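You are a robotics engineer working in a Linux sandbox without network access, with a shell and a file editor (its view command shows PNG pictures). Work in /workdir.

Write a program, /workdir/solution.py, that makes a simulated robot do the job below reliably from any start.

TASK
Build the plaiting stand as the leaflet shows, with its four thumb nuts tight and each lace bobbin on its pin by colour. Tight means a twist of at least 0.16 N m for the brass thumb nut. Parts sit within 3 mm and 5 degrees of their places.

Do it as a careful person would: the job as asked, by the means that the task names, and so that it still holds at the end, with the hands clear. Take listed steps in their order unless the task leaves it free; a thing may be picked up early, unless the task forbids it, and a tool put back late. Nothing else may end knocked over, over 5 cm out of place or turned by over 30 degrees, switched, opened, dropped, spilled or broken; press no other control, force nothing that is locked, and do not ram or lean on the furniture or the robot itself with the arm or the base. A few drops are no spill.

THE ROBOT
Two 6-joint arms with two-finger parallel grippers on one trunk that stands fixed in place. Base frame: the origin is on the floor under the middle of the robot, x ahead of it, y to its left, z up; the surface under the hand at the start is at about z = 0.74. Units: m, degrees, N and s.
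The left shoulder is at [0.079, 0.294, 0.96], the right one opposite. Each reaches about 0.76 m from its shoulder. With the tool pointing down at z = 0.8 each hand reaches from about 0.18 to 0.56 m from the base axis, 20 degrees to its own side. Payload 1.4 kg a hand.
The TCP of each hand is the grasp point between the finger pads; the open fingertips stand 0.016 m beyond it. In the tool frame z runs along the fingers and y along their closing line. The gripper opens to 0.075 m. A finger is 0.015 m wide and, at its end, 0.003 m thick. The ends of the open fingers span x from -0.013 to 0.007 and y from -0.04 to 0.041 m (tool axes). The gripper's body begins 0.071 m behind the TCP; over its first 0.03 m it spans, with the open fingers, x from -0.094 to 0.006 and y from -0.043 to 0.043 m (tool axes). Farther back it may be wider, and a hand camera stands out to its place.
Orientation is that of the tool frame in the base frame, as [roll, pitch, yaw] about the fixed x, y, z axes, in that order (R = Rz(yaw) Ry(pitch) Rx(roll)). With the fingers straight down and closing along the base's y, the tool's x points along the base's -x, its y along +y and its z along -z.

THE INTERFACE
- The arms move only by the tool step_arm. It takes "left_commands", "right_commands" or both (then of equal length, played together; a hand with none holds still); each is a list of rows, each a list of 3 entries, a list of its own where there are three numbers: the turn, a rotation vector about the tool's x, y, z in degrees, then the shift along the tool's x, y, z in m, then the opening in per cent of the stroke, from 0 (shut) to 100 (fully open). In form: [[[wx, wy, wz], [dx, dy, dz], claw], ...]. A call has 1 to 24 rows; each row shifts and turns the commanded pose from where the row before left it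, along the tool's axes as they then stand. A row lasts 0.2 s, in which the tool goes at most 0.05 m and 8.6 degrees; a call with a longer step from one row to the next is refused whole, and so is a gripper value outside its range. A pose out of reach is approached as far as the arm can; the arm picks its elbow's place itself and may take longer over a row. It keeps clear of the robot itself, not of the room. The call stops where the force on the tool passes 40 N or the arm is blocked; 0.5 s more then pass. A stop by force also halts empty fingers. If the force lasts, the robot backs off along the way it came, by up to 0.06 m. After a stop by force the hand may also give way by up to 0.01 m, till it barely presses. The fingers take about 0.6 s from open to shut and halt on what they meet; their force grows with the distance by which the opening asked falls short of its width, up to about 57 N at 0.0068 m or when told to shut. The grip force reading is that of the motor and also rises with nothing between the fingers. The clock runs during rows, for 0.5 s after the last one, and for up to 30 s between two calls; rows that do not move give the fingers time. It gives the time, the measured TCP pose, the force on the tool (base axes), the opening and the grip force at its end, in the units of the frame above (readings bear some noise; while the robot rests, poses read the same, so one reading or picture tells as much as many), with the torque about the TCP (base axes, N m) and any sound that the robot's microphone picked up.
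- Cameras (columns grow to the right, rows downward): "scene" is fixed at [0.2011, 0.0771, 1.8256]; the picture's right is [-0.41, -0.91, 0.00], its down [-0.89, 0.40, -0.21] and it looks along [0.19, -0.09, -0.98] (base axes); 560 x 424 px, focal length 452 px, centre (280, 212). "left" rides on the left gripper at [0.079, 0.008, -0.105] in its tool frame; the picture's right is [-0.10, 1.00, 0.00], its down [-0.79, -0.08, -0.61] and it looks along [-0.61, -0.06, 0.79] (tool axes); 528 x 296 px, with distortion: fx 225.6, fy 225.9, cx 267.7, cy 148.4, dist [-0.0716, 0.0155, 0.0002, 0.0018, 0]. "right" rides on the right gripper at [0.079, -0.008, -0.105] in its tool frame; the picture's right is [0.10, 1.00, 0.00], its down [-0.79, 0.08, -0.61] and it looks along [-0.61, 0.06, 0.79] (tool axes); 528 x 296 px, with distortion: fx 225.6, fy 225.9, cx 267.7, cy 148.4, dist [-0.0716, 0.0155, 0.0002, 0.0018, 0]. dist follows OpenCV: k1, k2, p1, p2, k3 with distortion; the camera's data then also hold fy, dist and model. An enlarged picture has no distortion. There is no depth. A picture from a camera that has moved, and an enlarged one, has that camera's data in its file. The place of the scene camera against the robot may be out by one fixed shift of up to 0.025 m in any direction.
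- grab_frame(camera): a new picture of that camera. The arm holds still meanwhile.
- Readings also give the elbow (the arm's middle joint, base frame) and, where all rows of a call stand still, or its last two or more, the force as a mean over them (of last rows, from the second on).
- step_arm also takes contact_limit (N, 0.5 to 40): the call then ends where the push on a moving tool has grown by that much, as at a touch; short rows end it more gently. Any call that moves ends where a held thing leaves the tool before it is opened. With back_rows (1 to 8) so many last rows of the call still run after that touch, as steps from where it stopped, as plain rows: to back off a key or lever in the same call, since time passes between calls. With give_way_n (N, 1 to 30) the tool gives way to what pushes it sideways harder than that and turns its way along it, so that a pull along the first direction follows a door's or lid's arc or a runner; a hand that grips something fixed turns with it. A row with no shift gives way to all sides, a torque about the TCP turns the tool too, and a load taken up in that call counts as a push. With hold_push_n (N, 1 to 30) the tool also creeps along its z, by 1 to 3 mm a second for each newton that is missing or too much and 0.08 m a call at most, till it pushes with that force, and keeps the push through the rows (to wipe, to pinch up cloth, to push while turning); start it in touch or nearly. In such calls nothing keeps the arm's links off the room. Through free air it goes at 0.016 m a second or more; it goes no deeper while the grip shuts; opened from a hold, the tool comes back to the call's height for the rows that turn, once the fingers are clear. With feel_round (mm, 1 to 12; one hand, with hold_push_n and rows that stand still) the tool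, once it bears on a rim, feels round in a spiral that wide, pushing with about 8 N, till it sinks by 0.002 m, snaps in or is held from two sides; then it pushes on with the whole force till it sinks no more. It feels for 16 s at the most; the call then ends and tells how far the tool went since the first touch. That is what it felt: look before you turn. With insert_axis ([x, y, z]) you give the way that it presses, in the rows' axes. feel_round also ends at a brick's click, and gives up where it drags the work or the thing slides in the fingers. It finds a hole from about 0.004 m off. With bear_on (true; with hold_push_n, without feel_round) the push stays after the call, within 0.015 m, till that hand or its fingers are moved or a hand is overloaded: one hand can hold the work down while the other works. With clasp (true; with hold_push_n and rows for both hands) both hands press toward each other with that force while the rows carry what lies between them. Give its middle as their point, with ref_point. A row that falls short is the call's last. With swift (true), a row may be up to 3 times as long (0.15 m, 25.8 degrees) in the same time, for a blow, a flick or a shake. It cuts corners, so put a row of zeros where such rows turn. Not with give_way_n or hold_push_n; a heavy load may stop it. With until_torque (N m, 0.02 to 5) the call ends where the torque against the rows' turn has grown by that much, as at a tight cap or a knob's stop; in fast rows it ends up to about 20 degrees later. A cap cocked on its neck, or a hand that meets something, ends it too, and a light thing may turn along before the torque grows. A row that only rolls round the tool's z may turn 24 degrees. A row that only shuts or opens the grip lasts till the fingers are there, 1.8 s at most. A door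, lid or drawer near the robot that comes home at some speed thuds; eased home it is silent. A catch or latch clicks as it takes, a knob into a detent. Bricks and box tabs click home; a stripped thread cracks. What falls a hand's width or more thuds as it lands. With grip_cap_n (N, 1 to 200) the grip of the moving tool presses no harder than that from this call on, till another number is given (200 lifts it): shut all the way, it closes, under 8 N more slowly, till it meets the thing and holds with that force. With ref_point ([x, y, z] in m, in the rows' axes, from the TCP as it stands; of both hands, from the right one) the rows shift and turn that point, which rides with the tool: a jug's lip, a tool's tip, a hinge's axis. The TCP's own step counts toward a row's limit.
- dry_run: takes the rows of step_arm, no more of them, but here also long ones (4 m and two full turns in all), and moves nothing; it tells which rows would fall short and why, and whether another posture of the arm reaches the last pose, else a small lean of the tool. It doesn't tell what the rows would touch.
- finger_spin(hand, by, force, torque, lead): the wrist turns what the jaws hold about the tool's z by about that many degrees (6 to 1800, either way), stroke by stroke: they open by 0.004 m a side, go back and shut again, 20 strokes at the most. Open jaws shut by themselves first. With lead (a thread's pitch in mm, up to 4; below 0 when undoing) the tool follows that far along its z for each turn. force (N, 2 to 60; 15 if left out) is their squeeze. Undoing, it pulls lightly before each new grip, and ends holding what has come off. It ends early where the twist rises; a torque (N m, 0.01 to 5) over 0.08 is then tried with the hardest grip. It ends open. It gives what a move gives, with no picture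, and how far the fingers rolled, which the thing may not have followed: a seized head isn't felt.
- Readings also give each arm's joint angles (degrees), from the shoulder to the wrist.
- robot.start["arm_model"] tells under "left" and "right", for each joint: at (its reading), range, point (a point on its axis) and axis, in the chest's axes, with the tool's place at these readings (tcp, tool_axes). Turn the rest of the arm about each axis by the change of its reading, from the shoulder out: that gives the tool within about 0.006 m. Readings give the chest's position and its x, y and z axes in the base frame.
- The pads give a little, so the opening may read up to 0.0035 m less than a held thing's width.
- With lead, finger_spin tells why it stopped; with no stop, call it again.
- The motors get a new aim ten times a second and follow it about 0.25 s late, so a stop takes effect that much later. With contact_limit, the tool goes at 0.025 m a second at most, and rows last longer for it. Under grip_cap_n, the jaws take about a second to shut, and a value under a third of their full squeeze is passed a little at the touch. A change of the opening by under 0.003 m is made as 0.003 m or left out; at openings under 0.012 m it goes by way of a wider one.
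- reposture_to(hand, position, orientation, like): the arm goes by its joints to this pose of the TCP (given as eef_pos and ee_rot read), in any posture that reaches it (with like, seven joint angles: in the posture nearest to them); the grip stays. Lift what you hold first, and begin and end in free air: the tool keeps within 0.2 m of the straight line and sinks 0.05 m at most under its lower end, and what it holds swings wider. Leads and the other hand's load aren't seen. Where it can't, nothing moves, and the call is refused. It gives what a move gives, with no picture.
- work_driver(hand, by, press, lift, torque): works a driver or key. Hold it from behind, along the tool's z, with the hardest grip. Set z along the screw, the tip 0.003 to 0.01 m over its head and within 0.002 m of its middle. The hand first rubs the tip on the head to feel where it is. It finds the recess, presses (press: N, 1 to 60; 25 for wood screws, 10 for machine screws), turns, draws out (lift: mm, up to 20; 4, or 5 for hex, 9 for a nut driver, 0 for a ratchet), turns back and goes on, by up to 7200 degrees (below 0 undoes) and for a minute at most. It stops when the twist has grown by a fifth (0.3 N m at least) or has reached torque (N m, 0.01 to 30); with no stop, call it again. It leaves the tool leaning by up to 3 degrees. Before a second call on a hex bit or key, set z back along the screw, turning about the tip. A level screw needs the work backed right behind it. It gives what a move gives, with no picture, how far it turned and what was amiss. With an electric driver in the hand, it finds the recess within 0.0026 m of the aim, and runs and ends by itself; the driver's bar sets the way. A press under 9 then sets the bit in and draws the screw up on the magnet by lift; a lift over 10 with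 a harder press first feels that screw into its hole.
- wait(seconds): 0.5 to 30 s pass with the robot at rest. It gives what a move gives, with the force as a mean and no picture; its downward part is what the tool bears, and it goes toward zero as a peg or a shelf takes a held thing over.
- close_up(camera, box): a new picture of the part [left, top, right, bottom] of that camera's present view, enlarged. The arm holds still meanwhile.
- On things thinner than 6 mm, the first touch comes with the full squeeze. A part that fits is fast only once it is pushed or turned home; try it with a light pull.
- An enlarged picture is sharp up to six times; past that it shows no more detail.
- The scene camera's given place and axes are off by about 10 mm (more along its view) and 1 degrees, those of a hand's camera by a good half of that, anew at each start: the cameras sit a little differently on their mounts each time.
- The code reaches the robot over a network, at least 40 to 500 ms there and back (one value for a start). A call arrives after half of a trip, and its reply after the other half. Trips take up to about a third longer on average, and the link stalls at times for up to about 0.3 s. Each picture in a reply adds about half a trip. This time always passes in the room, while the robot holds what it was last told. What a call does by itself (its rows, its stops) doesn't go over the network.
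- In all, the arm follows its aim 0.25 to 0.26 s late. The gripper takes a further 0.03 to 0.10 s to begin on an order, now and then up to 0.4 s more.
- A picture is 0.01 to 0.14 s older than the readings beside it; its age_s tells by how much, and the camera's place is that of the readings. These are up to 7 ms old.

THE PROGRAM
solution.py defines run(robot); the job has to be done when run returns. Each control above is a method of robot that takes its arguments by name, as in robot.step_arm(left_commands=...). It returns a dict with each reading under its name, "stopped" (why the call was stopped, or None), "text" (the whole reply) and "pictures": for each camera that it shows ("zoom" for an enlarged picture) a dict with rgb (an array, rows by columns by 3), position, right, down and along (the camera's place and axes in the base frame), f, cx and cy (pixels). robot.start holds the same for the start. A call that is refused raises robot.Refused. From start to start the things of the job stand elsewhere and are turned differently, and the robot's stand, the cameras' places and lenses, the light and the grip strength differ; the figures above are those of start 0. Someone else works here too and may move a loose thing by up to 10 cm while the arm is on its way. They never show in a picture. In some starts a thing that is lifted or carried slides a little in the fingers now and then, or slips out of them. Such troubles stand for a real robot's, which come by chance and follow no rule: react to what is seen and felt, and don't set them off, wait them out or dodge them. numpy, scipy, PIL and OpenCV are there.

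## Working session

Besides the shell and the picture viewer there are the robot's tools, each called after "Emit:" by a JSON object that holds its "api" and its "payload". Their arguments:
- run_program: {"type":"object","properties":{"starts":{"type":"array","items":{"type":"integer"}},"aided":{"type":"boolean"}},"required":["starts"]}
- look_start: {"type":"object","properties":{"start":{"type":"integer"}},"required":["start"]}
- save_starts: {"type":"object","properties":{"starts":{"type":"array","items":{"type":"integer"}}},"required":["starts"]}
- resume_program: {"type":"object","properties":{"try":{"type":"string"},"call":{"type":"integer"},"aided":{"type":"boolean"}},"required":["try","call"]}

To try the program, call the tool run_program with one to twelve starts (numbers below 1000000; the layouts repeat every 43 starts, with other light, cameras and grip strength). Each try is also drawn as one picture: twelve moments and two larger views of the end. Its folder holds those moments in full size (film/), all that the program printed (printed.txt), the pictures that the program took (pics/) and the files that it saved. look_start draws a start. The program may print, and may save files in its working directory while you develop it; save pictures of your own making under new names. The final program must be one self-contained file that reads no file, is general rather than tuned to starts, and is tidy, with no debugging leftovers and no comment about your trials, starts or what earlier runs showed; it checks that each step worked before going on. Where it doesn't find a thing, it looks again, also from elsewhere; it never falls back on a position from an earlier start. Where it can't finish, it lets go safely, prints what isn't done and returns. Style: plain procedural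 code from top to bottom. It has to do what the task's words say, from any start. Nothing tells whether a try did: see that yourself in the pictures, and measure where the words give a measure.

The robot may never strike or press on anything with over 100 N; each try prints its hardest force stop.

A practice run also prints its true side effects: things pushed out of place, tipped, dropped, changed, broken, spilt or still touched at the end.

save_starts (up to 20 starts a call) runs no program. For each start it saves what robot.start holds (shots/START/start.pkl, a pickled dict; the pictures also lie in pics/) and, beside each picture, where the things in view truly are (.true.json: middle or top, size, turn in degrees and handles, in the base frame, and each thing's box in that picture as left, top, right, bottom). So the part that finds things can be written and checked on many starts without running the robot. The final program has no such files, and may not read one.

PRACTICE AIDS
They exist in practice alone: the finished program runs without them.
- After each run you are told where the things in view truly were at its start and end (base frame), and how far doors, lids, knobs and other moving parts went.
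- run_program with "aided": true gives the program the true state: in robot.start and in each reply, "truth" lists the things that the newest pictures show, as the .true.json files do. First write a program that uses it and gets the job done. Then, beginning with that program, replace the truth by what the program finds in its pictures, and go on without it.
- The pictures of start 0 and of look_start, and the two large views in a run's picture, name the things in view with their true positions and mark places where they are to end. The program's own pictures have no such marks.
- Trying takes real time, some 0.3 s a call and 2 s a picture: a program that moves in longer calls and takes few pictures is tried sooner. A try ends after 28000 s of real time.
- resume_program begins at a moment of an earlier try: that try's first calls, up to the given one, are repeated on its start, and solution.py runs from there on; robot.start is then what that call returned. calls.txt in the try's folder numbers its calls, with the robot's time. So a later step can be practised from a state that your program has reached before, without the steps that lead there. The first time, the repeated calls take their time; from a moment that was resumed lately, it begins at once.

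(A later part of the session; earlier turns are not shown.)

```bash
cd /workdir/src; cat f_find.py g_grip.py
```

```text
# ---------------------------------------------------------------- finding the parts

TINTS = {"black": (55, 53, 54), "teal": (50, 130, 140), "red": (135, 53, 51), "orange": (200, 116, 66)}
OVERVIEW = [(-60, -150), (-230, -150), (-230, 40), (-70, 40), (-230, 230), (-230, 420), (-60, 420), (-60, 590), (-230, 590)]


def of_kind(name):
    return [p for p in S.parts if p.kind.name == name]


def loose(name):
    return [p for p in of_kind(name) if p.seat is None]


def missing(k):
    return k.count - len(of_kind(k.name))


def forget(part):
    S.parts = [p for p in S.parts if p is not part]


def floor_under(p):
    """The height of the table, the board, the foot or the seated top, whichever bears a thing at p."""
    x, y, _ = act(inv(S.rack), p) / MM
    u, v, w = act(inv(S.foot), p) / MM
    if np.hypot(u, v) < 85 and w > 100 and any(top.seat for top in of_kind("top")):
        return TOP_Z
    if max(abs(u), abs(v)) < 75:
        return FOOT_Z
    return BOARD_Z if abs(x + 130) < 174 and abs(y - 226) < 369 else TABLE_Z


def rest_height(k, R):
    return k.half * abs(R[2, 2]) + k.radius * np.hypot(R[0, 2], R[1, 2])


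def attitudes(k, upset):
    """The ways in which a part may lie: upright, or else every other way."""
    if k.name == "leg":
        return [rz(yaw) @ ry(90) for yaw in range(0, 360, 8)] * upset
    if not upset:
        return [np.eye(3)]
    if k.name == "top":
        return [rz(yaw) @ ry(12) for yaw in range(0, 360, 90)]
    tilted = [rz(yaw) @ ry(slope) for yaw in range(0, 360, 45) for slope in (22, 45)]
    lying = [rz(yaw) @ ry(90) for yaw in range(0, 180 if k.flips else 360, 15)]
    return tilted + lying + [ry(180)] * (not k.flips)


def on_ray(pic, p, z):
    eye = pic.eye[:3, 3]
    return eye + (p - eye) * (z - eye[2]) / (p[2] - eye[2])


def candidates(shape, pic, poses, reach):
    """Scores and places for a shape in the picture, within reach of each of the poses; the best come first."""
    found = []
    for T in poses:
        cells = grid(reach + 0.035, 0.07) + T[:3, 3]
        for cell in cells[inside(pic, pixels(pic, cells), -40)]:
            shifts = grid(0.036, 1.5 * length(cell - pic.eye[:3, 3]) / pic.f + 0.5 * MM)
            scores = scan(shape, pose(T[:3, :3], cell), pic, shifts, 1.6, (), 5)
            found += [(score, pose(T[:3, :3], cell + d)) for score, d in peaks(scores, shifts, 3, 0.015) if score > 0.25]
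    return sorted(found, key=lambda f: -f[0])


def stands_out(k, T, pic):
    """The share of a part's image that has a colour unlike all that lies round it."""
    uv = pixels(pic, part_balls(k, T)[:, :3])
    middle, rim = uv.mean(0), uv[ConvexHull(uv, qhull_options="QJ").vertices]
    d = np.log(sample(pic.img, middle + 0.7 * (uv[::3] - middle)) + 8)[:, None] - np.log(sample(pic.img, middle + 1.3 * (rim - middle)) + 8)
    unlike = np.linalg.norm(d - 0.65 * d.mean(2, keepdims=True), axis=2) > 0.2
    return float(np.mean(unlike.mean(1) ** 4))


def is_new(k, T, pic, cover):
    """Whether a part may lie at T, in plain view and clear of what is known."""
    p = T[:3, 3]
    return (inside(pic, pixels(pic, p), 10) and act(inv(S.rack), p)[0] < 0.09
            and abs(p[2] - rest_height(k, T) - floor_under(p)) < 0.025 and unhidden(pic, p[None] + 2 * MM * UP, cover)[0])


def tint_of(k, T, pic, others):
    """The colour of a part's upper face, or of its side where it lies."""
    a = np.arange(0, 360, 15) * DEG
    face = np.column_stack([0.6 * k.radius * np.cos(a), 0.6 * k.radius * np.sin(a), k.half * np.sign(T[2, 2]) + 0 * a])
    side = np.outer(np.cos(a), 0.6 * k.half * UP)
    return colour(pic, act(T, face if abs(T[2, 2]) > 0.6 else side), others)


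def hue_gap(tint, name):
    return length(np.diff(np.log(tint / TINTS[name])))


def colour_fits(k, tint):
    if tint is None:
        return False
    if k.name == "guide":
        return tint.min() > 120 and tint.max() < 1.4 * tint.min()
    if k.name == "bobbin":
        return hue_gap(tint, "black") > 0.3 or tint.max() < 110
    return tint[0] > 1.2 * tint[2] or tint.min() > 200


def measure(k, T, pics, others, reach=0.0):
    """Fits a loose part near the pose T; where it stands flat, its height is taken from what bears it."""
    doubt = [12, 12, 12, 10, 10, 10]
    if reach and lean(T) < 3:
        doubt = [12, 12, 4, 1.5, 1.5, 10]
    T, share = locate(k.shape, T, pics, doubt, reach, others) if reach else fit(k.shape, T, pics, doubt, (5, 4, 3, 2, 2), others)
    if k.flips and T[2, 2] < 0:
        T = T @ pose(ry(180))
    level = floor_under(T[:3, 3]) + k.half
    if lean(T) < 20 and abs(T[2, 3] - level) < 0.05 * length(T[:3, 3] - pics[0].eye[:3, 3]):
        flat = pose(rz(heading(T[:3, 0])), on_ray(pics[0], T[:3, 3], level))
        flat, flat_share = fit(k.shape, flat, pics, [10, 10, 1, 0.3, 0.3, 5], (5, 3, 2, 2), others)
        if flat_share > share - 0.16:
            return flat, flat_share
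    return T, share


def likely_places(k, pic, upset):
    """The few poses in the picture that look most like a part of the kind."""
    below = on_ray(pic, act(pic.eye, [*(np.array(pic.img.shape[1::-1]) / 2 - pic.c) / pic.f, 1]), BOARD_Z - 4 * MM)
    areas = [(below + 0.018 * UP * (k.name == "top"), 0.25)]
    areas += [(np.r_[S.foot[:2, 3], z], 0.07) for z in (FOOT_Z, TOP_Z) if S.dropped is not None and k.name != "top"]
    cover, rated, kept = things() + pic.hands, [], []
    for centre, reach in areas:
        poses = [pose(R, centre + rest_height(k, R) * UP) for R in attitudes(k, upset)]
        for score, T in candidates(DISC if k.name == "top" else k.shape, pic, poses, reach)[:600]:
            rated.append((score * (0.2 + stands_out(k, T, pic)), T))
    for _, T in sorted(rated, key=lambda r: -r[0])[:100]:
        if len(kept) < missing(k) + 4 and sum(length(T[:3, 3] - X[:3, 3]) < 0.012 for X in kept) <= 2 * upset:
            kept += [T] * bool(is_new(k, T, pic, cover))
    return kept


def discover(k, pics, upset, least=0.62):
    """Takes note of the parts of a kind that the pictures show and that are not known yet."""
    found, cover = [], things()
    for pic in pics if missing(k) else []:
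        for T in likely_places(k, pic, upset):
            if k.name == "top":
                T = fit(DISC, T, [pic], [12, 12, 12, 5, 5, 0.1], others=cover)[0]
                T = max((T @ pose(rz(a)) for a in range(-45, 45, 2)), key=lambda X: scan(TOP, X, pic, grid(0, 1), 2.0)[0])
            T, share = measure(k, T, [pic], cover)
            shown = share_shown(k.shape, T, pic, cover)
            found.append((share - 0.4 * max(0, 0.9 - shown) - max(0, 0.2 + 0.3 * upset - stands_out(k, T, pic)), T, pic))
    for share, T, pic in sorted(found, key=lambda f: -f[0]):
        tint = tint_of(k, T, pic, things())
        if share > 0.5 and is_new(k, T, pic, things()) and colour_fits(k, tint): log("   seen", k.name, round(share, 2), round(stands_out(k, T, pic), 2), (T[:3, 3] / MM).round(), round(lean(T)), tint.round(), missing(k))  #DBG
        if missing(k) and share > least and is_new(k, T, pic, things()) and colour_fits(k, tint):
            S.parts.append(Record(kind=k, T=T, tint=tint, seat=None, tight=False))


def find_rack():
    guess = np.r_[S.foot[:2, 3] + [0.085, -0.23], BOARD_Z]
    for aside, slant in ((0, 15), (30, 25), (-30, 25), (0, 35)):
        pic = snap(go_and_see(guess + 0.04 * UP, 0.3, aside=aside, slant=slant), guess + 0.05 * UP, 0.45)
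        places = candidates(FULL_RACK, pic, [pose(rz(yaw), guess) for yaw in range(-6, 7, 3)], 0.07)[:8]
        fits = [fit(FULL_RACK, T, [pic], [10, 10, 3, 0.4, 0.4, 3]) for _, T in places]
        T, share = max(fits + [(None, 0)], key=lambda f: f[1])
        log("rack", share)  #DBG
        if share > 0.6:
            show("rack", [pic], [(FULL_RACK, T)])  #DBG
            S.rack = pose(rz(heading(T[:3, 0])), [*T[:2, 3], BOARD_Z])
            S.parts += [Record(kind=KINDS["leg"], T=S.rack @ shift(0, y * MM, 0.069), tint=None, seat=None) for y in RACK_YS]
            return
    raise Trouble("the rack with the legs is not to be found")


def wide_views(places, aside=0, slant=0):
    pics = []
    for p in places:
        try:
            pics.append(snap(go_and_see(p, 0.3, aside=aside, slant=slant), p, 0.42))
        except Trouble:
            continue
    return pics


def search(kinds, near=None, pics=(), rounds=3):
    """Looks for the missing parts of the kinds: in the pictures, round the point near, then all over the board."""
    board = [act(S.rack, np.array([x, y, 0]) * MM) for x, y in OVERVIEW]
    tours = [([], 0, 0), ([near], 0, 0), ([near], 50, 20), ([near], -50, 20)] * (near is not None)
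    tours += [(board, 0, 0), (board[::-1], 40, 15), (board, -40, 15)][:rounds]
    for n, (places, aside, slant) in enumerate(tours):
        if any(missing(k) for k in kinds):
            views = wide_views(places, aside, slant) if places else pics
            for upset, k in itertools.product((False, True), kinds):
                discover(k, views, upset, 0.76 if upset and (n < len(tours) - 1 or not rounds) else 0.62)
            if views: show("search", views, [(p.kind.shape, p.T) for p in S.parts])  #DBG


def survey():
    find_rack()
    S.keep_off = [(WALL + box(400, 600, 0, 50, -100, 226), S.rack)]
    search(list(KINDS.values()), rounds=2)
    S.keep_off = [(WALL + PEGS, S.rack)]


# ---------------------------------------------------------------- planning a grip

MARGIN = 5 * MM    # between an open finger and the part


def grip_pose(k, tilt, height, side=1):
    """The tool's pose in the frame of a part that it holds with the fingers tilted."""
    R = tool_pose(np.zeros(3), 0, tilt)[:3, :3]
    corner, other_corner = R @ TIP, R @ (TIP - [13 * MM, 0, 0])
    behind = np.interp(tilt, [-30, 0, 90], [6, 7.5, -7.5]) * MM
    return pose(R, [-behind - corner[0], side * k.aside, height - min(corner[2], other_corner[2])])


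def turns(k, T):
    """The poses in which a part looks the same as at T."""
    return [T @ pose(rz(a)) for a in range(0, 360, 90 if k.square else 15)]


def strain(hand, T, rise):
    """How awkward the tool pose T and the rise above it are for the arm."""
    low, high = (joints(hand, X) - ARM[hand].offset for X in (T, shift(z=rise) @ T))
    slack = np.min([low - LIMITS[:, 0], LIMITS[:, 1] - low, high - LIMITS[:, 0], LIMITS[:, 1] - high], 0)
    if slack.min() < 4:
        return np.inf
    return (max(0, 14 - slack.min()) + max(0, 30 - slack[2]) / 3 + abs(low[4] - 90) / 6 + abs(low[5]) / 20
            + 20 * max(0, T[2, 2] + 0.6))


def easiest(hand, part, poses, grip, world, opening, rise):
    """Of the poses of a part, the one at which the hand can best hold and see it, and its cost."""
    best = np.inf, None
    for cost, P in sorted(((strain(hand, P @ grip, rise), P) for P in poses), key=lambda o: o[0]):
        if cost < best[0] and room_around(hand, P @ grip, world, opening) > 0.4 * MM:
            free = min(room_around(hand, shift(z=z) @ P @ grip, world, opening) for z in (5 * MM, 0.02))
            if free > 2.5 * MM:
                lifted = shift(z=0.012) @ P
                seen = unhidden(Record(eye=lifted @ grip @ ARM[hand].mount), part_balls(part.kind, lifted)[::5, :3], things(part))
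                best = min(best, (cost + 5 * max(0, 6.5 - free / MM) + 20 * (1 - seen.mean()), P), key=lambda b: b[0])
    return best


def plan_move(part, start, goals, rise):
    """The best hand and grip to take a part from the pose start to one of the poses goals, or None."""
    k, world, best = part.kind, solids(part), None
    opening = min(k.width + 2 * MARGIN, STROKE)
    starts = turns(k, start) + turns(k, start @ pose(ry(180))) * (k.flips and is_lying(start))
    tilts = range(30, 136, 5) if is_lying(start) else range(-50, 81, 5)
    options = itertools.product(tilts, enumerate(k.grips), (1, -1) if k.aside else (1,), SIDE)
    for cost, tilt, height, side, hand in sorted((abs(t - 10) / 3 + 3 * i, t, h, s, hand) for t, (i, h), s, hand in options):
        if best and cost >= best.cost:
            break
        grip = grip_pose(k, tilt, height, side)
        there, Q = easiest(hand, part, goals, grip, world, opening, rise)
        if Q is not None and not (best and cost + there >= best.cost):
            here, P = easiest(hand, part, starts, grip, world, opening, 0.045)
            if P is not None and not (best and cost + there + here >= best.cost):
                best = Record(cost=cost + there + here, part=part, hand=hand, grip=grip, start=P, goal=Q, opening=opening)
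                best.tilt = tilt  #DBG
    if best: log("plan", k.name, best.hand, "tilt", best.tilt, "cost", round(best.cost, 1), "yaws", round(heading(best.start[:3, 0])), round(heading(best.goal[:3, 0])))  #DBG
    return best


# ---------------------------------------------------------------- picking up

def check_neighbours(part, pic):
    """Follows the loose parts that the picture should show, and forgets those that are gone."""
    for other in [p for p in S.parts if p.seat is None and p is not part and p.kind.radius < 0.05 and not p.kind.square]:
        cover, rim = things(other), part_balls(other.kind, other.T)[:, :3]
        if inside(pic, pixels(pic, rim), 8).all() and unhidden(pic, rim + 2 * MM * UP, cover + pic.hands).mean() > 0.9:
            T, share = measure(other.kind, other.T, [pic], cover, 0.008)
            if share < 0.4:
                log("   gone:", other.kind.name, other.T[:3, 3], share)  #DBG
                forget(other)
            elif share > 0.6 and length(T[:3, 3] - other.T[:3, 3]) > 3 * MM:
                other.T = T


def inspect(plan):
    """Measures the part from just above its grip. Returns whether the plan still holds."""
    part, k, hand = plan.part, plan.part.kind, plan.hand
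    take_turn(hand)
    travel(hand, shift(z=0.04) @ plan.start @ plan.grip, plan.opening)
    count, wide = len(S.parts), snap(hand, plan.start[:3, 3], 0.3)
    close = snap(hand, plan.start[:3, 3], 0.07 + max(2.2 * k.radius, 3.4 * k.half))
    T, share = measure(k, plan.start, [close], things(part), 0.012)
    log("inspect", k.name, round(share, 2), (gap(T, plan.start) / np.repeat([MM, DEG], 3)).round(1))  #DBG
    show("inspect_" + k.name, [wide, close], [(k.shape, T)], things(part))  #DBG
    if share < 0.5:
        forget(part)
    else:
        tint = tint_of(k, T, close, things(part))
        part.T, part.tint = T, part.tint if tint is None else tint
    check_neighbours(part, wide)
    moved = gap(T, plan.start)
    plan.start = T
    if len(S.parts) < count:
        search([k for k in KINDS.values() if missing(k)], part.T[:3, 3], [wide], rounds=0)
        return False
    return length(moved[:3]) < 6 * MM and length(moved[3:]) < 6 * DEG


def squared(k, hold, grip):
    """The part's pose in the tool as the closed jaws centre and align it."""
    planned = inv(grip)
    d = gap(hold, planned)
    return nudge(planned, d * [1, 0, 1, 0, 1, 0])


def take(plan):
    """Grips the part and lifts it clear."""
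    k, hand, arm = plan.part.kind, plan.hand, ARM[plan.hand]
    goal = plan.start @ plan.grip
    if glide(hand, shift(z=0.012) @ goal, 0.012) or settle(hand, shift(z=0.012) @ goal, 2 * MM, 3 * MM) > 4 * MM or glide(hand, goal, 0.004):
        raise Trouble(f"the way to the {k.name} is blocked")
    settle(hand, goal, 1.2 * MM, 1.0 * MM, 3)
    before = tool(hand)
    log("   at grip", (gap(before, goal) / np.repeat([MM, DEG], 3)).round(1))  #DBG
    if before[2, 3] - goal[2, 3] > 3 * MM:
        raise Trouble(f"the fingers do not get round the {k.name}")
    stand_still(hand, 1, 0.0)
    log("   closed", arm.gap, S.reply[hand + "_grip_force"], (gap(tool(hand), before) / np.repeat([MM, DEG], 3)).round(1))  #DBG
    if abs(arm.gap + 1.5 * MM - k.width) > 3.5 * MM:
        stand_still(hand, 1, plan.opening)
        raise Trouble(f"the {k.name} is not between the fingers")
    arm.part, arm.plan, arm.held = plan.part, plan, arm.gap
    arm.hold = squared(k, inv(tool(hand)) @ plan.start, plan.grip)
    glide(hand, shift(z=0.03) @ tool(hand), 0.006)
```

```bash
cd /workdir/src; cat h_place.py
```

```text
# ---------------------------------------------------------------- measuring the stand and the held part

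def seat_for(name, x, y, z, lead, rest=0, colour=None):
    """A part's place in the foot's frame. Over that place it engages at the height lead and slides down to rest."""
    return Record(kind=KINDS[name], p=np.array([x, y, z]) * MM, lead=lead * MM, rest=rest * MM, colour=colour)


STUDS = sum((pin(2.95, 2.05, 114, 124, x, y) for x, y in CORNERS), [])
SEATS = ([seat_for("weight", 0, 0, z + 6, 30.2 - z) for z in (0, 12)]
         + [seat_for("leg", x, y, 55, 14) for x, y in CORNERS]
         + [seat_for("top", 0, 0, 107, 24)]
         + [seat_for("nut", x, y, 120, 10, rest=6) for x, y in CORNERS]
         + [seat_for("guide", 0, 0, 111.5, 13)]
         + [seat_for("bobbin", x, y, 131, 18, colour=c) for (x, y), c in zip(PINS, PIN_COLOURS)])


def seated():
    return [p for p in S.parts if p.seat]


def place_of(seat):
    return S.foot @ shift(*seat.p)


def in_hand(hand):
    return tool(hand) @ ARM[hand].hold


def stand_shape():
    """The storey of the stand that is being built, in the foot's frame."""
    upper = [p for p in seated() if p.seat.p[2] > 0.1]
    return sum((shifted(p.kind.shape, p.seat.p) for p in upper or seated()), STUDS if upper else FOOT)


def loose_things():
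    held = [(arm.part.kind.shape, in_hand(hand)) for hand, arm in ARM.items() if arm.part]
    return held + [(p.kind.shape, p.T) for p in S.parts if not p.seat and all(p is not arm.part for arm in ARM.values())]


def move_stand(T):
    S.foot = T
    for p in seated():
        p.T = place_of(p.seat)


def fit_stand(pic, doubt):
    """Measures anew where the stand is; doubt is how far it may be off, in mm. Returns whether it was seen."""
    shape, cover = stand_shape(), loose_things()
    known = S.foot if doubt < 2 else pose(rz(heading(S.foot[:3, 0])), [*S.foot[:2, 3], FOOT_Z])
    T, share = locate(shape, known, [pic], doubt * np.array([1, 1, 0.5, 0.1, 0.1, 0.4]), 3 * doubt * MM, cover)
    log("   stand", doubt, round(share, 2), round(share_shown(shape, T, pic, cover), 2), (gap(T, S.foot) / np.repeat([MM, DEG], 3)).round(2))  #DBG
    show("stand", [pic], [(shape, T)], cover)  #DBG
    if share > 0.48:
        move_stand(T)
    return share > 0.48


def seek_stand(pic):
    """Looks for the stand in a wide picture, as far round as it may have been moved."""
    shape, cover, shifts, found = stand_shape(), loose_things(), grid(0.125, 0.005), []
    for yaw in range(-44, 45, 4):
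        T = pose(rz(heading(S.foot[:3, 0]) + yaw), [*S.foot[:2, 3], FOOT_Z])
        scores = scan(shape, T, pic, shifts, 3.0, spacing=9)
        found.append((scores.max(), shift(*shifts[scores.argmax()]) @ T))
    fits = [fit(shape, T, [pic], [10, 10, 2, 0.4, 0.4, 4], (10, 7, 5, 3, 2, 2), cover) for _, T in sorted(found, key=lambda f: -f[0])[:6]]
    T, share = max(fits, key=lambda f: f[1])
    log("   seek stand", round(share, 2), (gap(T, S.foot) / np.repeat([MM, DEG], 3)).round(1))  #DBG
    show("seek", [pic], [(shape, T)], cover)  #DBG
    seen = share > 0.55 and share_shown(shape, T, pic, cover) > 0.3
    if seen:
        move_stand(T)
    return seen


def view_stand(hand, at, doubt):
    """Measures the stand in a picture round the point at, and returns that picture."""
    pic = snap(hand, at, 0.27)
    if fit_stand(pic, doubt) or fit_stand(pic, 4.0):
        return pic
    seek_stand(snap(hand, at, 0.6))
    raise Trouble("the stand is not where it was")


def view_hold(hand):
    """Measures anew how the part sits between the fingers."""
    arm, T = ARM[hand], tool(hand)
    k, held = arm.part.kind, in_hand(hand)
    shape, focus = (k.shape + tenon(-55), act(held, -0.045 * UP)) if k.name == "leg" else (k.shape, held[:3, 3])
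    pic = snap(hand, focus, 0.085 + 2.2 * k.radius)
    seen, share = locate(shape, held, [pic], [1.2, 0.5, 1.2, 0.5, 0.8, 0.5], 0.007, things(), T[:3, :3])
    log("   hold", round(share, 2), round(share_shown(shape, seen, pic, things()), 2), (gap(inv(T) @ seen, arm.hold) / np.repeat([MM, DEG], 3)).round(2))  #DBG
    show("hold", [pic], [(shape, seen)], things())  #DBG
    if share > 0.5:
        arm.hold = inv(T) @ seen


def mouth_of(k, T):
    return act(T, -k.half * UP)


def miss_of(hand, seat):
    """From the seat to the held part, at the part's lower end."""
    return mouth_of(seat.kind, in_hand(hand)) - mouth_of(seat.kind, place_of(seat))


def is_in_place(part, pic, height=0.0):
    """Whether the picture shows the part on its seat, or that much above it."""
    k, T, cover = part.kind, shift(z=height) @ place_of(part.seat), things(part)
    seen, share = locate(k.shape, T, [pic], [0.7, 0.7, 3, 1, 1, 2], 3 * MM, cover)
    miss = gap(seen, T)
    log("   in place?", k.name, round(share, 2), round(share_shown(k.shape, T, pic, cover), 2), (miss / np.repeat([MM, DEG], 3)).round(1))  #DBG
    show("placed", [pic], [(k.shape, seen)], cover)  #DBG
    return share > 0.5 and length(miss[:2]) < 2.5 * MM and abs(miss[2]) < 2.5 * MM


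# ---------------------------------------------------------------- setting a part on the stand

RUN_UP = np.array([0.6, 1.0, 1.2, 1.2, 1.2, 1.0])   # degrees from which each joint comes in
OFFSETS = grid(6 * MM, 0.3 * MM)                    # where the seat may be, from where it is seen


def over(hand, seat, turned, d):
    """The tool pose that puts the held part at the offset d from its seat."""
    return shift(*d) @ place_of(seat) @ turned @ inv(ARM[hand].hold)


def land(hand, goal, beyond=()):
    """Comes down to the pose goal and beyond, each joint from its own side, so that friction acts alike every time."""
    way = np.where(joints(hand, goal) > joints(hand, shift(z=0.01) @ goal), 1, -1)
    way[[0, 4, 5]] = 1
    steps = [(13, 1), (13, 1), (10.5, 0.7), (8, 0.4), (6, 0.15), (4, 0), (2, 0), (0, 0)] + [(-z, 0) for z in beyond]
    path = [forward(hand, joints(hand, shift(z=z * MM) @ goal) - k * way * RUN_UP) for z, k in steps]
    if drive(hand, [shift(z=7 * MM) @ tool(hand)] + path, free=False):
        raise Trouble(f"the {hand} hand is blocked")


def likely_offset(hand, seat, blocked):
    """Where the seat most likely is, given the misses at which the part came down on its rim.

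    One camera tells least about the distance along its line of sight; the height of the rim tells more."""
    ray = mouth_of(seat.kind, in_hand(hand)) - camera(hand)[:3, 3]
    ahead = ray[:2] / length(ray[:2])
    along, across = OFFSETS[:, :2] @ ahead, OFFSETS[:, :2] @ [ahead[1], -ahead[0]]
    slope = length(ray[:2]) / max(-ray[2], 0.02)
    height = np.median([miss[2] for miss in blocked]) - seat.lead + 0.4 * MM
    chance = 1 / (1 + (along / (2.5 * MM)) ** 2 + (across / MM) ** 2) ** 2
    chance /= 1 + ((along + slope * height) / (slope * MM + 0.7 * MM)) ** 2
    for miss in blocked:
        chance *= 1 - 0.7 * np.exp(-(np.linalg.norm(OFFSETS - miss * [1, 1, 0], axis=1) / (1.1 * MM)) ** 4)
    side = int(len(OFFSETS) ** 0.5)
    return OFFSETS[cv2.GaussianBlur(chance.reshape(side, side), (0, 0), 2.5).argmax()]


def sink(hand, seat, drift):
    """Lowers the engaged part for as long as it follows. Returns whether it got to its seat."""
    while True:
        height = miss_of(hand, seat)[2]
        goal = nudge(shift(z=-min(height + 3 * MM, 0.011)) @ tool(hand), -drift)
        drive(hand, line(tool(hand), goal, 0.003), free=False)
        left = miss_of(hand, seat)[2]
        log("   sink", (miss_of(hand, seat) / MM).round(1), S.reply[hand + "_force"])  #DBG
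        if left < 1.5 * MM or left > height - 1.5 * MM:
            return left < 3.5 * MM


def on_thread(hand, seat):
    """Whether the held nut is seen where its stud's thread begins."""
    miss, ray = miss_of(hand, seat) - seat.rest * UP, in_hand(hand)[:3, 3] - camera(hand)[:3, 3]
    along = miss @ ray / length(ray)
    log("      thread", round(along / MM, 1), round(length(miss - along * ray / length(ray)) / MM, 1))  #DBG
    return abs(along) < 3.3 * MM and length(miss - along * ray / length(ray)) < 1.3 * MM


def look_past_top(hand, seat, turned):
    """The held top hides the stand, so the stand is measured with the arm swung aside."""
    goal = over(hand, seat, turned, (seat.lead + 0.02) * UP)
    q, centre = joints(hand, goal), place_of(seat)[:2, 3]
    q[0] += 0.09 / length(centre - ARM[hand].base[:2]) / DEG * SIDE[hand] * np.sign(bearing(hand, goal[:3, 3]) - bearing(hand, centre))
    travel(hand, shift(z=5 * MM) @ forward(hand, q))
    land(hand, forward(hand, q))
    view_stand(hand, place_of(seat)[:3, 3] - 0.02 * UP, 3.0)


def engage(hand, seat, turned):
    """Brings the held part onto its pin or into its hole, going round again where it comes down beside it."""
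    hides, mouth = seat.kind.name == "top", mouth_of(seat.kind, place_of(seat))
    if hides:
        look_past_top(hand, seat, turned)
    travel(hand, over(hand, seat, turned, (seat.lead + 0.02) * UP))
    goal = over(hand, seat, turned, (seat.lead + 0.01) * UP)
    land(hand, goal)
    drift, offset, blocked = gap(tool(hand), goal), np.zeros(3), []
    if not hides:
        view_stand(hand, mouth, 3.0)
    view_hold(hand)
    checkpoint("hover_" + seat.kind.name)  #DBG
    for attempt in range(16):
        goal = over(hand, seat, turned, seat.lead * UP + offset)
        land(hand, nudge(goal, -drift), (2, 4.5, 7, 9))
        log("   attempt", attempt, (miss_of(hand, seat) / MM - seat.lead / MM * UP).round(1), "offset", (offset / MM).round(1), "drift", (drift / np.repeat([MM, DEG], 3)).round(1), S.reply[hand + "_force"], S.reply["time_s"])  #DBG
        if not seat.rest and miss_of(hand, seat)[2] < seat.lead - 5 * MM and sink(hand, seat, drift):
            return True
        drift[:2] += 0.4 * gap(tool(hand), goal)[:2]
        if not hides:
            view_stand(hand, mouth, 1.0)
        view_hold(hand)
        log("      seen", (miss_of(hand, seat) / MM - seat.lead / MM * UP).round(1))  #DBG
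        if seat.rest and on_thread(hand, seat):
            return True
        blocked.append(miss_of(hand, seat))
        offset = likely_offset(hand, seat, blocked)
    return False


def let_go(hand):
    """Takes the load off the arm, opens the fingers and lifts them."""
    arm = ARM[hand]
    drive(hand, [tool(hand)], free=False)
    stand_still(hand, 1, arm.plan.opening)
    arm.part = None
    glide(hand, shift(z=0.04) @ tool(hand), 0.008)


def lose(part, near):
    forget(part)
    S.dropped = np.array([*near[:2], BOARD_Z])


def confirm(part, hand=None, height=0.0):
    """Checks that the part is on its seat: from where the hand is, and if in doubt from elsewhere."""
    p = part.T[:3, 3]
    if hand and is_in_place(part, view_stand(hand, p, 2.0), height):
        return
    for aside in (0, 45, -45):
        hand = go_and_see(p + part.kind.half * UP, 0.17, aside=aside, slant=15, without=(part,))
        if is_in_place(part, view_stand(hand, p, 3.0), height):
            return
    lose(part, p)
    raise Trouble(f"the {part.kind.name} is not on its seat")


def set_down(plan, seat):
    """Sets the held part on its seat, with another turn of the hand where it does not go in."""
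    part, hand, arm = plan.part, plan.hand, ARM[plan.hand]
    shunned = []
    for _ in range(3):
        goals = [T for T in turns(part.kind, place_of(seat)) if all(length(gap(T, X)[3:]) > 25 * DEG for X in shunned)]
        choices = (easiest(hand, part, g, plan.grip, solids(), plan.opening, seat.lead + 0.02)[1] for g in (goals, shunned))
        goal = next((T for T in choices if T is not None), None)
        if goal is None:
            break
        try:
            if engage(hand, seat, inv(place_of(seat)) @ goal):
                let_go(hand)
                part.seat, part.T = seat, place_of(seat)
                return confirm(part, hand, seat.rest)
            shunned.append(goal)
        except Trouble as trouble:
            if not (arm.part and holds(hand)):
                raise
            print("Trying again:", trouble)
        glide(hand, shift(z=0.02) @ tool(hand))
    raise Trouble(f"the {part.kind.name} does not go onto its seat")


# ---------------------------------------------------------------- putting a part down for a new grip

def put_down(hand, T):
    """Puts the held part down at the pose T, feeling round it where the part rests too high."""
    part, goal = ARM[hand].part, T @ inv(ARM[hand].hold)
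    travel(hand, shift(z=0.03) @ goal)
    for d in sorted(grid(4 * MM, 2 * MM), key=length):
        land(hand, shift(*d) @ shift(z=0.01) @ goal, (3, 6, 9, 11, 13))
        if tool(hand)[2, 3] < goal[2, 3] + 6 * MM:
            break
    part.T = in_hand(hand)
    if not is_lying(T):
        part.T = pose(rz(heading(T[:3, 0])), part.T[:3, 3] + (part.kind.half - rest_height(part.kind, T)) * UP)
    let_go(hand)


def free_spots(part):
    """Places on the board with room all round, the handiest first."""
    k, world, spots = part.kind, solids(part), []
    board = act(S.rack, grid(0.4, 0.02) + [-0.13, 0.226, 0])
    inner = np.abs(act(inv(S.rack), board) - [-0.13, 0.226, 0]) < [0.138, 0.333, 1]
    high = [v[world[1][:, 2] + world[2][:, 2] > BOARD_Z + MM] for v in world]
    for p in sorted(board[inner.all(1)], key=lambda p: length(p[:2] - [0.33, 0])):
        if p[0] > 0.25 and distances(high, p[None] + 2 * MM * UP).min() > max(k.radius, k.half) + 0.025:
            spots += [p] * all(length(p - q) > 0.05 for q in spots)
    return spots


def plan_relay(part, seat):
    """A move that leaves the part better placed for its seat: upright if that can be done, else lying as it does."""
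    k, spots = part.kind, free_spots(part)
    if k.radius > k.half / 2:
        goals = turns(k, place_of(seat))
        handy = (p for p in spots[:12] if plan_move(part, shift(*p + k.half * UP), goals, seat.lead + 0.02))
        handy = list(itertools.islice(handy, 4))
        slopes = np.linspace(0, 0.65 * heading([k.half, k.radius]), 3)
    else:
        handy, slopes = [], []
    for places, slope in [(handy, s) for s in slopes] + [(spots[:4], 90)] * is_lying(part.T):
        attitude = [rz(yaw) @ ry(slope) for yaw in range(0, 360, 15)]
        plan = plan_move(part, part.T, [pose(R, p + rest_height(k, R) * UP) for p in places for R in attitude], 0.04)
        if plan:
            return plan
    return None
```

```bash
cd /workdir/src; cat i_nuts.py j_job.py dbg.py build.py
```

```text
# ---------------------------------------------------------------- tightening the thumb nuts

NUT_OPENING = 0.035
SNUG, TIGHT = 0.15, 0.28    # N m as read, which includes the wrist's friction


def round_nut(nut, grip, yaw):
    return pose(rz(yaw), nut.T[:3, 3]) @ grip


def plan_strokes(nut):
    """The hand, grip and yaws of the widest clockwise stroke round a nut."""
    world, best = solids(nut), None
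    for tilt, hand in itertools.product(range(15, 56, 5), sorted(SIDE, key=lambda h: length(nut.T[:3, 3] - ARM[h].base))):
        grip = shift(-3 * MM) @ grip_pose(nut.kind, tilt, -1.5 * MM)

        def possible(yaw):
            T = round_nut(nut, grip, yaw)
            return (min(room(hand, T), room(hand, shift(z=0.02) @ T)) > 7 and joints(hand, T)[2] > 42
                    and room_around(hand, T, world, NUT_OPENING) > 3 * MM)

        if best and best.worth >= 120 - tilt:
            break
        for usable, yaws in itertools.groupby(bearing(hand, nut.T[:3, 3]) + np.arange(80, -81, -5), possible):
            yaws = list(yaws)
            worth = min(yaws[0] - yaws[-1], 120) - tilt
            if usable and len(yaws) > 4 and (best is None or worth > best.worth):
                spare = max(0, (yaws[0] - yaws[-1] - 120) / 2)
                best = Record(worth=worth, hand=hand, grip=grip, first=yaws[0] - spare, last=yaws[-1] + spare)
                best.tilt = tilt  #DBG
    if best is None:
        raise Trouble("a thumb nut is out of reach for turning")
    log("strokes", best.hand, best.tilt, round(best.first), round(best.last))  #DBG
    return best


def arc(nut, plan, first, last, down=0.0):
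    poses = [shift(z=-down) @ round_nut(nut, plan.grip, yaw) for yaw in np.linspace(first, last, 25)]
    return eased(plan.hand, poses, 0.047)


def twist(hand):
    """The torque by which the nut resists a clockwise turn."""
    return S.reply[hand + "_moment"][2]


def stroke(nut, plan, down):
    """Grips the nut and turns it, in small steps once it resists. Returns the yaw reached and whether it is tight."""
    hand, arm = plan.hand, ARM[plan.hand]
    stopped = drive(hand, arc(nut, plan, plan.first, plan.last, down), 0.0, free=False, until_torque=SNUG)
    yaw = plan.first - (plan.first - heading(-tool(hand)[:3, 0]) + 30) % 360 + 30
    log("   stroke", round(yaw), (np.r_[gap(tool(hand), round_nut(nut, plan.grip, yaw))[:3] @ rz(yaw)] / MM).round(1), S.reply[hand + "_force"], twist(hand), arm.gap, S.reply["time_s"])  #DBG
    twists = []
    while stopped and yaw > plan.last + 3 and arm.gap > 0.015 and (len(twists) < 5 or max(twists[-2:]) > 0.1):
        yaw -= 3
        drive(hand, [round_nut(nut, plan.grip, yaw)], free=False)
        twists.append(twist(hand))
        log("      step", round(yaw), twists[-1], arm.gap)  #DBG
        if len(twists) > 1 and min(twists[-2:]) > TIGHT - 0.04 and twists[-1] > TIGHT:
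            return yaw, True
    if not 0.015 < arm.gap < 0.024:
        raise Trouble("the nut is not between the fingers")
    return yaw, False


def tighten(nut):
    """Runs the nut down its stud and tightens it, stroke by stroke."""
    plan = plan_strokes(nut)
    hand, start = plan.hand, lambda: round_nut(nut, plan.grip, plan.first)
    take_turn(hand)
    travel(hand, shift(z=0.03) @ start(), NUT_OPENING)
    view_stand(hand, nut.T[:3, 3], 3.0)
    glide(hand, start(), 0.005)
    for n in range(int(5000 / (plan.first - plan.last))):
        if n % 4 == 1:
            view_stand(hand, nut.T[:3, 3], 3.0)
        settle(hand, start(), 2.5 * MM, 2 * MM, 2)
        yaw, tight = stroke(nut, plan, 2 * MM if n < 4 else 0.0)
        if tight:
            drive(hand, [round_nut(nut, plan.grip, yaw + 6)], free=False)
            stand_still(hand, 1, NUT_OPENING)
            glide(hand, shift(z=0.04) @ tool(hand), 0.008)
            confirm(nut, hand)
            nut.tight = True
            return
        drive(hand, arc(nut, plan, yaw, plan.first), NUT_OPENING)
    raise Trouble("a thumb nut turns without getting tight")


# ---------------------------------------------------------------- the job

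def colour_of(bobbin):
    bobbins = of_kind("bobbin")
    _, pins = linear_sum_assignment([[hue_gap(b.tint, c) for c in PIN_COLOURS] for b in bobbins])
    return next(PIN_COLOURS[n] for b, n in zip(bobbins, pins) if b is bobbin)


def parts_for(seat):
    return [p for p in loose(seat.kind.name) if seat.colour is None or colour_of(p) == seat.colour]


def part_on(seat):
    return next((p for p in seated() if p.seat is seat), None)


def is_done(seat):
    part = part_on(seat)
    return part is not None and (not seat.rest or part.tight)


def choose(seat):
    """The best plan for bringing a part to the seat, and whether it leads there directly."""
    if missing(seat.kind) and (S.dropped is not None or not parts_for(seat)):
        search([seat.kind], S.dropped)
        S.dropped = None
    if not parts_for(seat):
        raise Trouble(f"a {seat.kind.name} is not to be found")
    fair = [p for p in parts_for(seat) if lean(p.T) < 35 or seat.kind.name == "leg"]
    plans = [plan_move(p, p.T, turns(p.kind, place_of(seat)), seat.lead + 0.02) for p in fair]
    if any(plans):
        return min(filter(None, plans), key=lambda plan: plan.cost), True
    for part in parts_for(seat):
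        plan = plan_relay(part, seat)
        if plan:
            return plan, False
    raise Trouble(f"no way is open to take a {seat.kind.name}")


def fetch(seat):
    """One move of a part: onto the seat, or to a place from where it can be taken there."""
    plan, direct = choose(seat)
    if inspect(plan) and any(p is plan.part for p in parts_for(seat)):
        take(plan)
        if direct:
            set_down(plan, seat)
        else:
            put_down(plan.hand, plan.goal)


def free_hands():
    """Leaves both hands empty: a held part goes back to where it came from, a lost one is noted."""
    for hand, arm in ARM.items():
        if arm.part and holds(hand):
            try:
                put_down(hand, arm.plan.start)
            except Trouble as trouble:
                print("Putting back:", trouble)
        if arm.part and not holds(hand):
            lose(arm.part, in_hand(hand)[:3, 3])
            arm.part = None
        if not arm.part and arm.opening < 5 * MM:
            arm.aim = arm.read.copy()
            stand_still(hand, 1, arm.gap + 2 * MARGIN)


def work_on(seat):
    """Fills the seat, beginning anew where a step does not work."""
    for _ in range(8):
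        try:
            if part_on(seat) is None:
                fetch(seat)
            if part_on(seat) and seat.rest:
                checkpoint("placed_nut")  #DBG
                tighten(part_on(seat))
            if is_done(seat):
                checkpoint("set_" + seat.kind.name)  #DBG
                return
        except Trouble as trouble:
            print("Trying again:", trouble)
            log("TROUBLE", trouble)  #DBG
            checkpoint("trouble")  #DBG
            free_hands()
    raise Trouble(f"a {seat.kind.name} could not be fitted")


def open_seats():
    """The seats still to be filled, in the leaflet's order; among those of one step the far ones come first."""
    steps = [s.kind.name for s in SEATS]
    far = lambda s: min(length(place_of(s)[:2, 3] - arm.base[:2]) for arm in ARM.values())
    return sorted((s for s in SEATS if not is_done(s)), key=lambda s: (steps.index(s.kind.name), s.p[2], -far(s)))


def run(robot):
    robot = Counted(robot)  #DBG
    resumed = restore(robot.robot)  #DBG
    if not resumed:  #DBG
      begin(robot)  #DBG
      calibrate()  #DBG
      survey()  #DBG
      checkpoint("survey")  #DBG
    try:
        if resumed: resume()  #DBG
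        while open_seats():
            work_on(open_seats()[0])
        print("The stand is built.")
    except Trouble as trouble:
        print("Stopped:", trouble)
    for hand in SIDE:
        take_turn(hand)
import os, pickle, time  #DBG
np.set_printoptions(precision=4, suppress=True, linewidth=200)  #DBG
SHOWN = [0]  #DBG
def log(*a):  #DBG
    with open("log.txt", "a") as f: print(*a, file=f)  #DBG
def overlay(pic, items, others=(), scale=1):  #DBG
    im = cv2.resize(np.clip(pic.img, 0, 255).astype(np.uint8), None, fx=scale, fy=scale, interpolation=cv2.INTER_CUBIC)  #DBG
    for k, (m, T) in enumerate(items):  #DBG
        rest = [it for j, it in enumerate(items) if j != k]  #DBG
        for u, v in visible(m, T, pic, 5, rest + list(others) + pic.hands)[1]:  #DBG
            cv2.circle(im, (int(((u + .5) * scale - .5) * 16), int(((v + .5) * scale - .5) * 16)), 8, [(0, 255, 255), (255, 0, 255), (0, 255, 0)][k % 3], -1, cv2.LINE_AA, 4)  #DBG
    return im  #DBG
def show(tag, pics, items, others=()):  #DBG
    os.makedirs("dbg", exist_ok=True); SHOWN[0] += 1  #DBG
    cv2.imwrite(f"dbg/{SHOWN[0]:03d}_{tag}.jpg", np.hstack([overlay(p, items, others) for p in pics])[..., ::-1], [cv2.IMWRITE_JPEG_QUALITY, 90])  #DBG
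    pickle.dump(dict(pics=[{**vars(p), "img": p.img.astype(np.uint8), "fields": {}} for p in pics], items=items, others=list(others)), open(f"dbg/{SHOWN[0]:03d}_{tag}.pkl", "wb"))  #DBG
    log(f"   [{SHOWN[0]:03d}_{tag} t={S.reply['time_s']}]")  #DBG
class Counted:  #DBG
    def __init__(self, robot, n=0): self.robot, self.n, self.start, self.Refused = robot, n, robot.start, robot.Refused  #DBG
    def __getattr__(self, name):  #DBG
        def call(**k):  #DBG
            self.n += 1; return getattr(self.robot, name)(**k)  #DBG
        return call  #DBG
def checkpoint(name):  #DBG
    os.makedirs("ck", exist_ok=True); note(S.robot.wait(seconds=0.5))  #DBG
    keep = {k: v for k, v in vars(S).items() if k not in ("robot", "pics")}  #DBG
    pickle.dump((keep, ARM), open(f"ck/{S.robot.n}_{name}.pkl", "wb")); log(f"== checkpoint {name}: call {S.robot.n} t={S.reply['time_s']}")  #DBG
def restore(robot):  #DBG
    if "arm_model" in robot.start and robot.start["time_s"] == 0: return False  #DBG
    import glob  #DBG
    for f in sorted(glob.glob("/workdir/runs/*/ck/*.pkl"), key=os.path.getmtime, reverse=True):  #DBG
        keep, arms = pickle.load(open(f, "rb"))  #DBG
        if abs(keep["reply"]["time_s"] - robot.start["time_s"]) < 0.35 and np.allclose([keep["reply"][h + "_eef_pos"] for h in SIDE], [robot.start[h + "_eef_pos"] for h in SIDE], atol=4e-3):  #DBG
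            vars(S).update(keep); ARM.update(arms); S.robot = Counted(robot, int(os.path.basename(f).split("_")[0])); S.dropped = None if S.dropped is False else S.dropped  #DBG
            for p in S.parts:  #DBG
                p.kind = KINDS[p.kind.name]; p.tight = getattr(p, "tight", False)  #DBG
                if p.seat: p.seat = next(s for s in SEATS if s.kind is p.kind and np.allclose(s.p, p.seat.p))  #DBG
            note(robot.start); log("restored", f, [np.subtract(keep["reply"][h + "_eef_pos"], robot.start[h + "_eef_pos"]) / MM for h in SIDE]); return True  #DBG
    raise RuntimeError("no checkpoint for this moment")  #DBG
def resume():  #DBG
    for hand, arm in ARM.items():  #DBG
        if arm.part and holds(hand):  #DBG
            try: set_down(arm.plan, open_seats()[0])  #DBG
            except Trouble as t: log("TROUBLE", t)  #DBG
    free_hands()  #DBG
import sys,glob,os
os.chdir('/workdir/src')
files=sorted(glob.glob('[a-z]_*.py'))
final='final' in sys.argv
src=''.join(open(f).read() for f in files)
extra=[a for a in sys.argv[1:] if a.endswith('.py')]
if final: src=''.join(l for l in src.splitlines(True) if '#DBG' not in l)
else: src+='\n\n'+open('dbg.py').read()+''.join('\n\n'+open(e).read() for e in extra)
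compile(src,'solution.py','exec')
open('/workdir/solution.py','w').write(src)
if not final: open('/workdir/dev/sol.py','w').write(src)
print(len(src.splitlines()),'lines')
```

View /tmp/a.png

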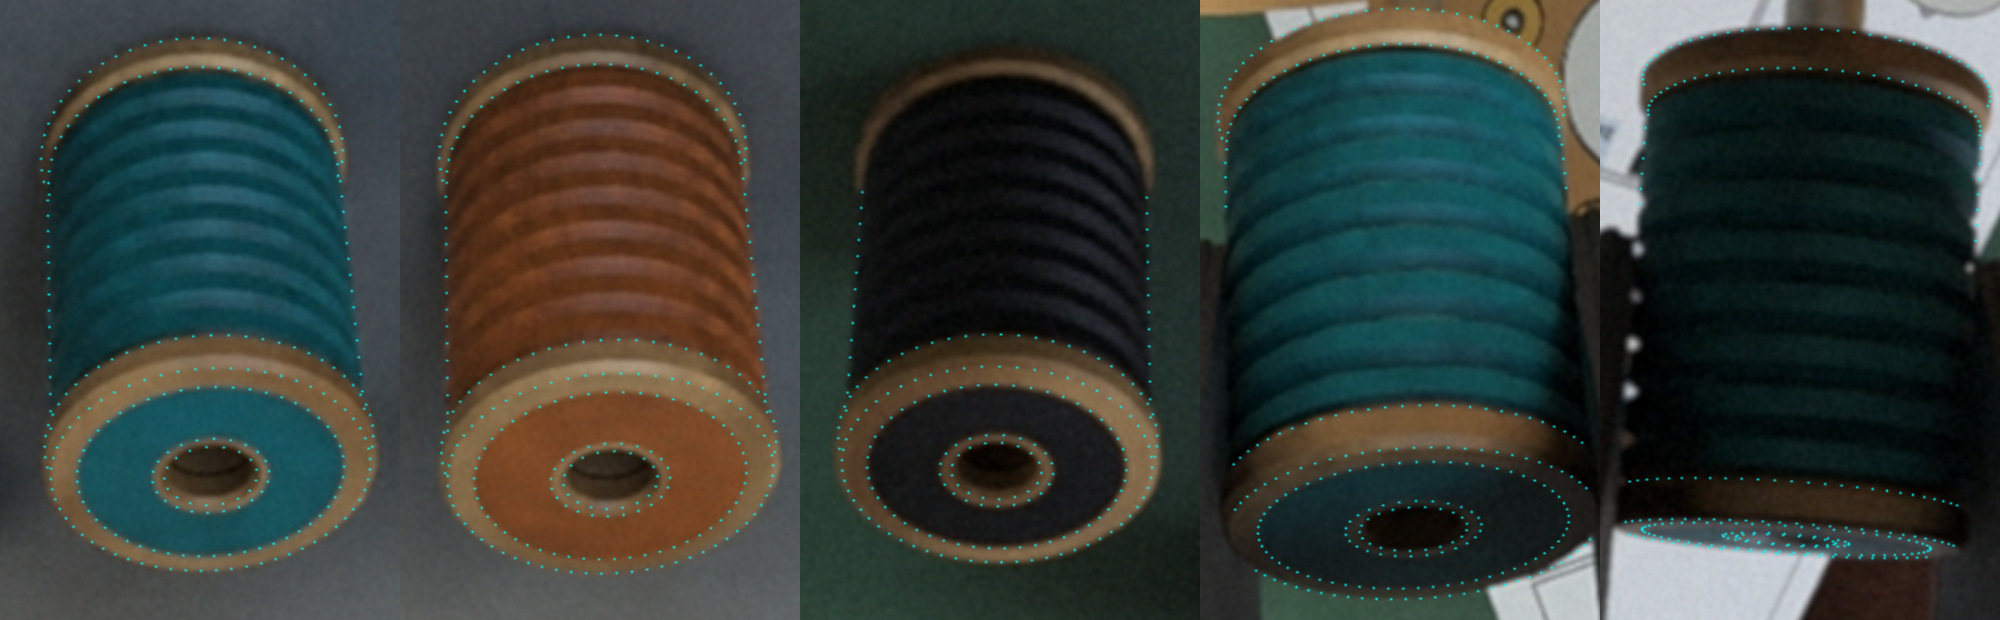

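```bash
cd /workdir/dev; cat t15.py; echo ------; cat t4.py; echo -----; cat t11.py; echo ----; cat crops.py; ls /workdir/runs; nproc; free -m
```

```text
exec(open('dev/t13.py').read().split("def test(")[0])
def bob(r,rt,zu,zb,zt,half,lab,inner,hole,thread):
    s=rod(thread,-14,14,w=.5)+rod(12.4,-half,half,w=0)+rod(12.8,14.3,16.3,w=0)+rod(12.8,-16.3,-14.3,w=0)
    s+=ring(r,zu)+ring(r,zb,w=.5)+ring(12.4,zt)+ring(rt,half,w=.4)
    for end in (1,-1): s+=ring(lab,half*end)+ring(inner,half*end)+ring(hole,half*end,w=.3)
    return s
par,Ts=jointfit(bob,dict(r=13,rt=12.5,zu=14.3,zb=-16.8,zt=-13.3,half=17,lab=10.4,inner=4.55,hole=3.55,thread=12.3),['half','r'],data)
ims=[]
for (D,pic),X in zip(data,Ts):
    a=overlay(pic,[(bob(**par),X)],D['others'],scale=3); u,v=(pixels(pic,X[:3,3])*3).astype(int); ims.append(cv2.getRectSubPix(a,(400,620),(float(u),float(v))))
cv2.imwrite('/tmp/a.png',np.hstack([ims[i] for i in (0,1,4,7,9)])[...,::-1])
------
from t2 import *
import sol
sol.log=print
for s in map(int,sys.argv[1:]):
    keep,arms=pickle.load(open(glob.glob(f'/workdir/runs/010_start{s}/ck/*')[0],'rb')); ARM.update(arms); vars(S).update(keep); S.dropped=False; S.parts=[]; S.rack=None
    pics=loadpics(f'/workdir/runs/010_start{s}/dbg/021_survey.pkl'); tr=truth(s)
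    bias=S.foot[:3,3]-np.r_[[t for t in tr if 'foot' in t['name']][0]['centre'][:2],FOOT_Z]
    res=[]
    for pic in pics[:4]:
        for _,T in candidates(FULL_RACK,pic,[pose(rz(y),S.foot[:3,3]+[.085,-.23,-.03]) for y in (-3,0,3)],.07)[:2]:
            res.append(fit(FULL_RACK,T,[pic],[10,10,4,.5,.5,3],(6,4,3,2)))
    T,q=max(res,key=lambda r:r[1]); S.rack=pose(rz(heading(T[:3,0])),[*T[:2,3],BOARD_Z]); print('START',s,'rack',q)
    S.parts += [Record(kind=KINDS["leg"], T=S.rack @ shift(0, y * MM, 0.069), tint=None, seat=None) for y in RACK_YS]
    for upset,k in itertools.product((False,True),KINDS.values()):
        t0=time.time(); m=missing(k); discover(k,pics,upset)
        if m: print(k.name,upset,'missing',missing(k),round(time.time()-t0,1),'s')
    print([(t['name'][:9],t['tilt'],(np.array(t['centre'])+bias).round(3).tolist()) for t in tr if t['tilt']>3])
    ims=[overlay(p,[(q.kind.shape,q.T) for q in S.parts]) for p in pics]
    cv2.imwrite(f'/tmp/d{s}.png',np.vstack([np.hstack(ims[i:i+3]) for i in (0,3,6)])[...,::-1])
-----
import sys,pickle,time; sys.path.insert(0,'/workdir/dev')
import sol; from sol import *
sol.log=lambda *a: print(*a)
def load(f):
    keep,arms=pickle.load(open(f,'rb')); vars(S).update(keep); ARM.update(arms); S.dropped=None
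    for p in S.parts:
        p.kind=KINDS[p.kind.name]; p.tight=getattr(p,'tight',False)
        if p.seat: p.seat=next(s for s in SEATS if s.kind is p.kind and np.allclose(s.p,p.seat.p))
if __name__=='__main__':
  for f in sys.argv[1:]:
    load(f)
    while open_seats():
        st=open_seats()[0]; t=time.time()
        plan,direct=choose(st); print('==',st.kind.name,st.colour,direct,plan.hand,plan.tilt,round(plan.cost,1),round(time.time()-t,1))
        if direct:
            plan.part.seat=st; plan.part.T=place_of(st); plan.part.tight=True
            if st.rest: t=time.time(); plan_strokes(plan.part); print(round(time.time()-t,1))
        else: plan.part.T=pose(p=[*plan.goal[:2,3],BOARD_Z+st.kind.half]) if lean(plan.goal)<50 else plan.goal
----
from shapefit import *
def crops(out,files,cols=5,size=400,zoom=None,shape=None,both=True):
    ims=[]
    for f in files:
        d=pickle.load(open(f,'rb')); pic=loadpics(f)[-1]; sh,T=d['items'][0]; sh=shape or sh
        X,uv,_,_=visible(sh,T,pic,4,[],-999); ext=np.ptp(uv,axis=0).max()*1.35; c=(uv.max(0)+uv.min(0))/2; s=size/ext
        a=overlay(pic,[(sh,T)],d['others'],scale=s); b=overlay(pic,[],scale=s)
        cr=lambda a:cv2.getRectSubPix(a,(size,size),tuple(map(float,(c+.5)*s)))
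        ims.append(np.vstack([cr(b),cr(a)]) if both else cr(a))
    while len(ims)%cols: ims.append(0*ims[0])
    cv2.imwrite(out,np.vstack([np.hstack(ims[i:i+cols]) for i in range(0,len(ims),cols)])[...,::-1])
if __name__=='__main__': crops(sys.argv[1],sys.argv[3:],int(sys.argv[2]))
002_start1
003_start1
004_start1
005_start0
005_start1
005_start13
006_start13
006_start17
006_start9
007_start17
007_start19
008_start19
009_start17
010_start11
010_start19
010_start2
010_start3
010_start4
010_start6
010_start7
011_start17
011_start7
012_start17
013_start17
014_start17
015_start17
016_start17
017_start17
018_start17
018_start7
019_start17
020_start17
021_start17
022_start17
023_start17
024_start17
025_start17
026_start17
027_start17
028_start17
029_start17
030_start17
031_start17
032_start17
033_start17
034_start17
2
               total        used        free      shared  buff/cache   available
Mem:            3984         320        3668          13         218        3664
Swap:              0           0           0
```

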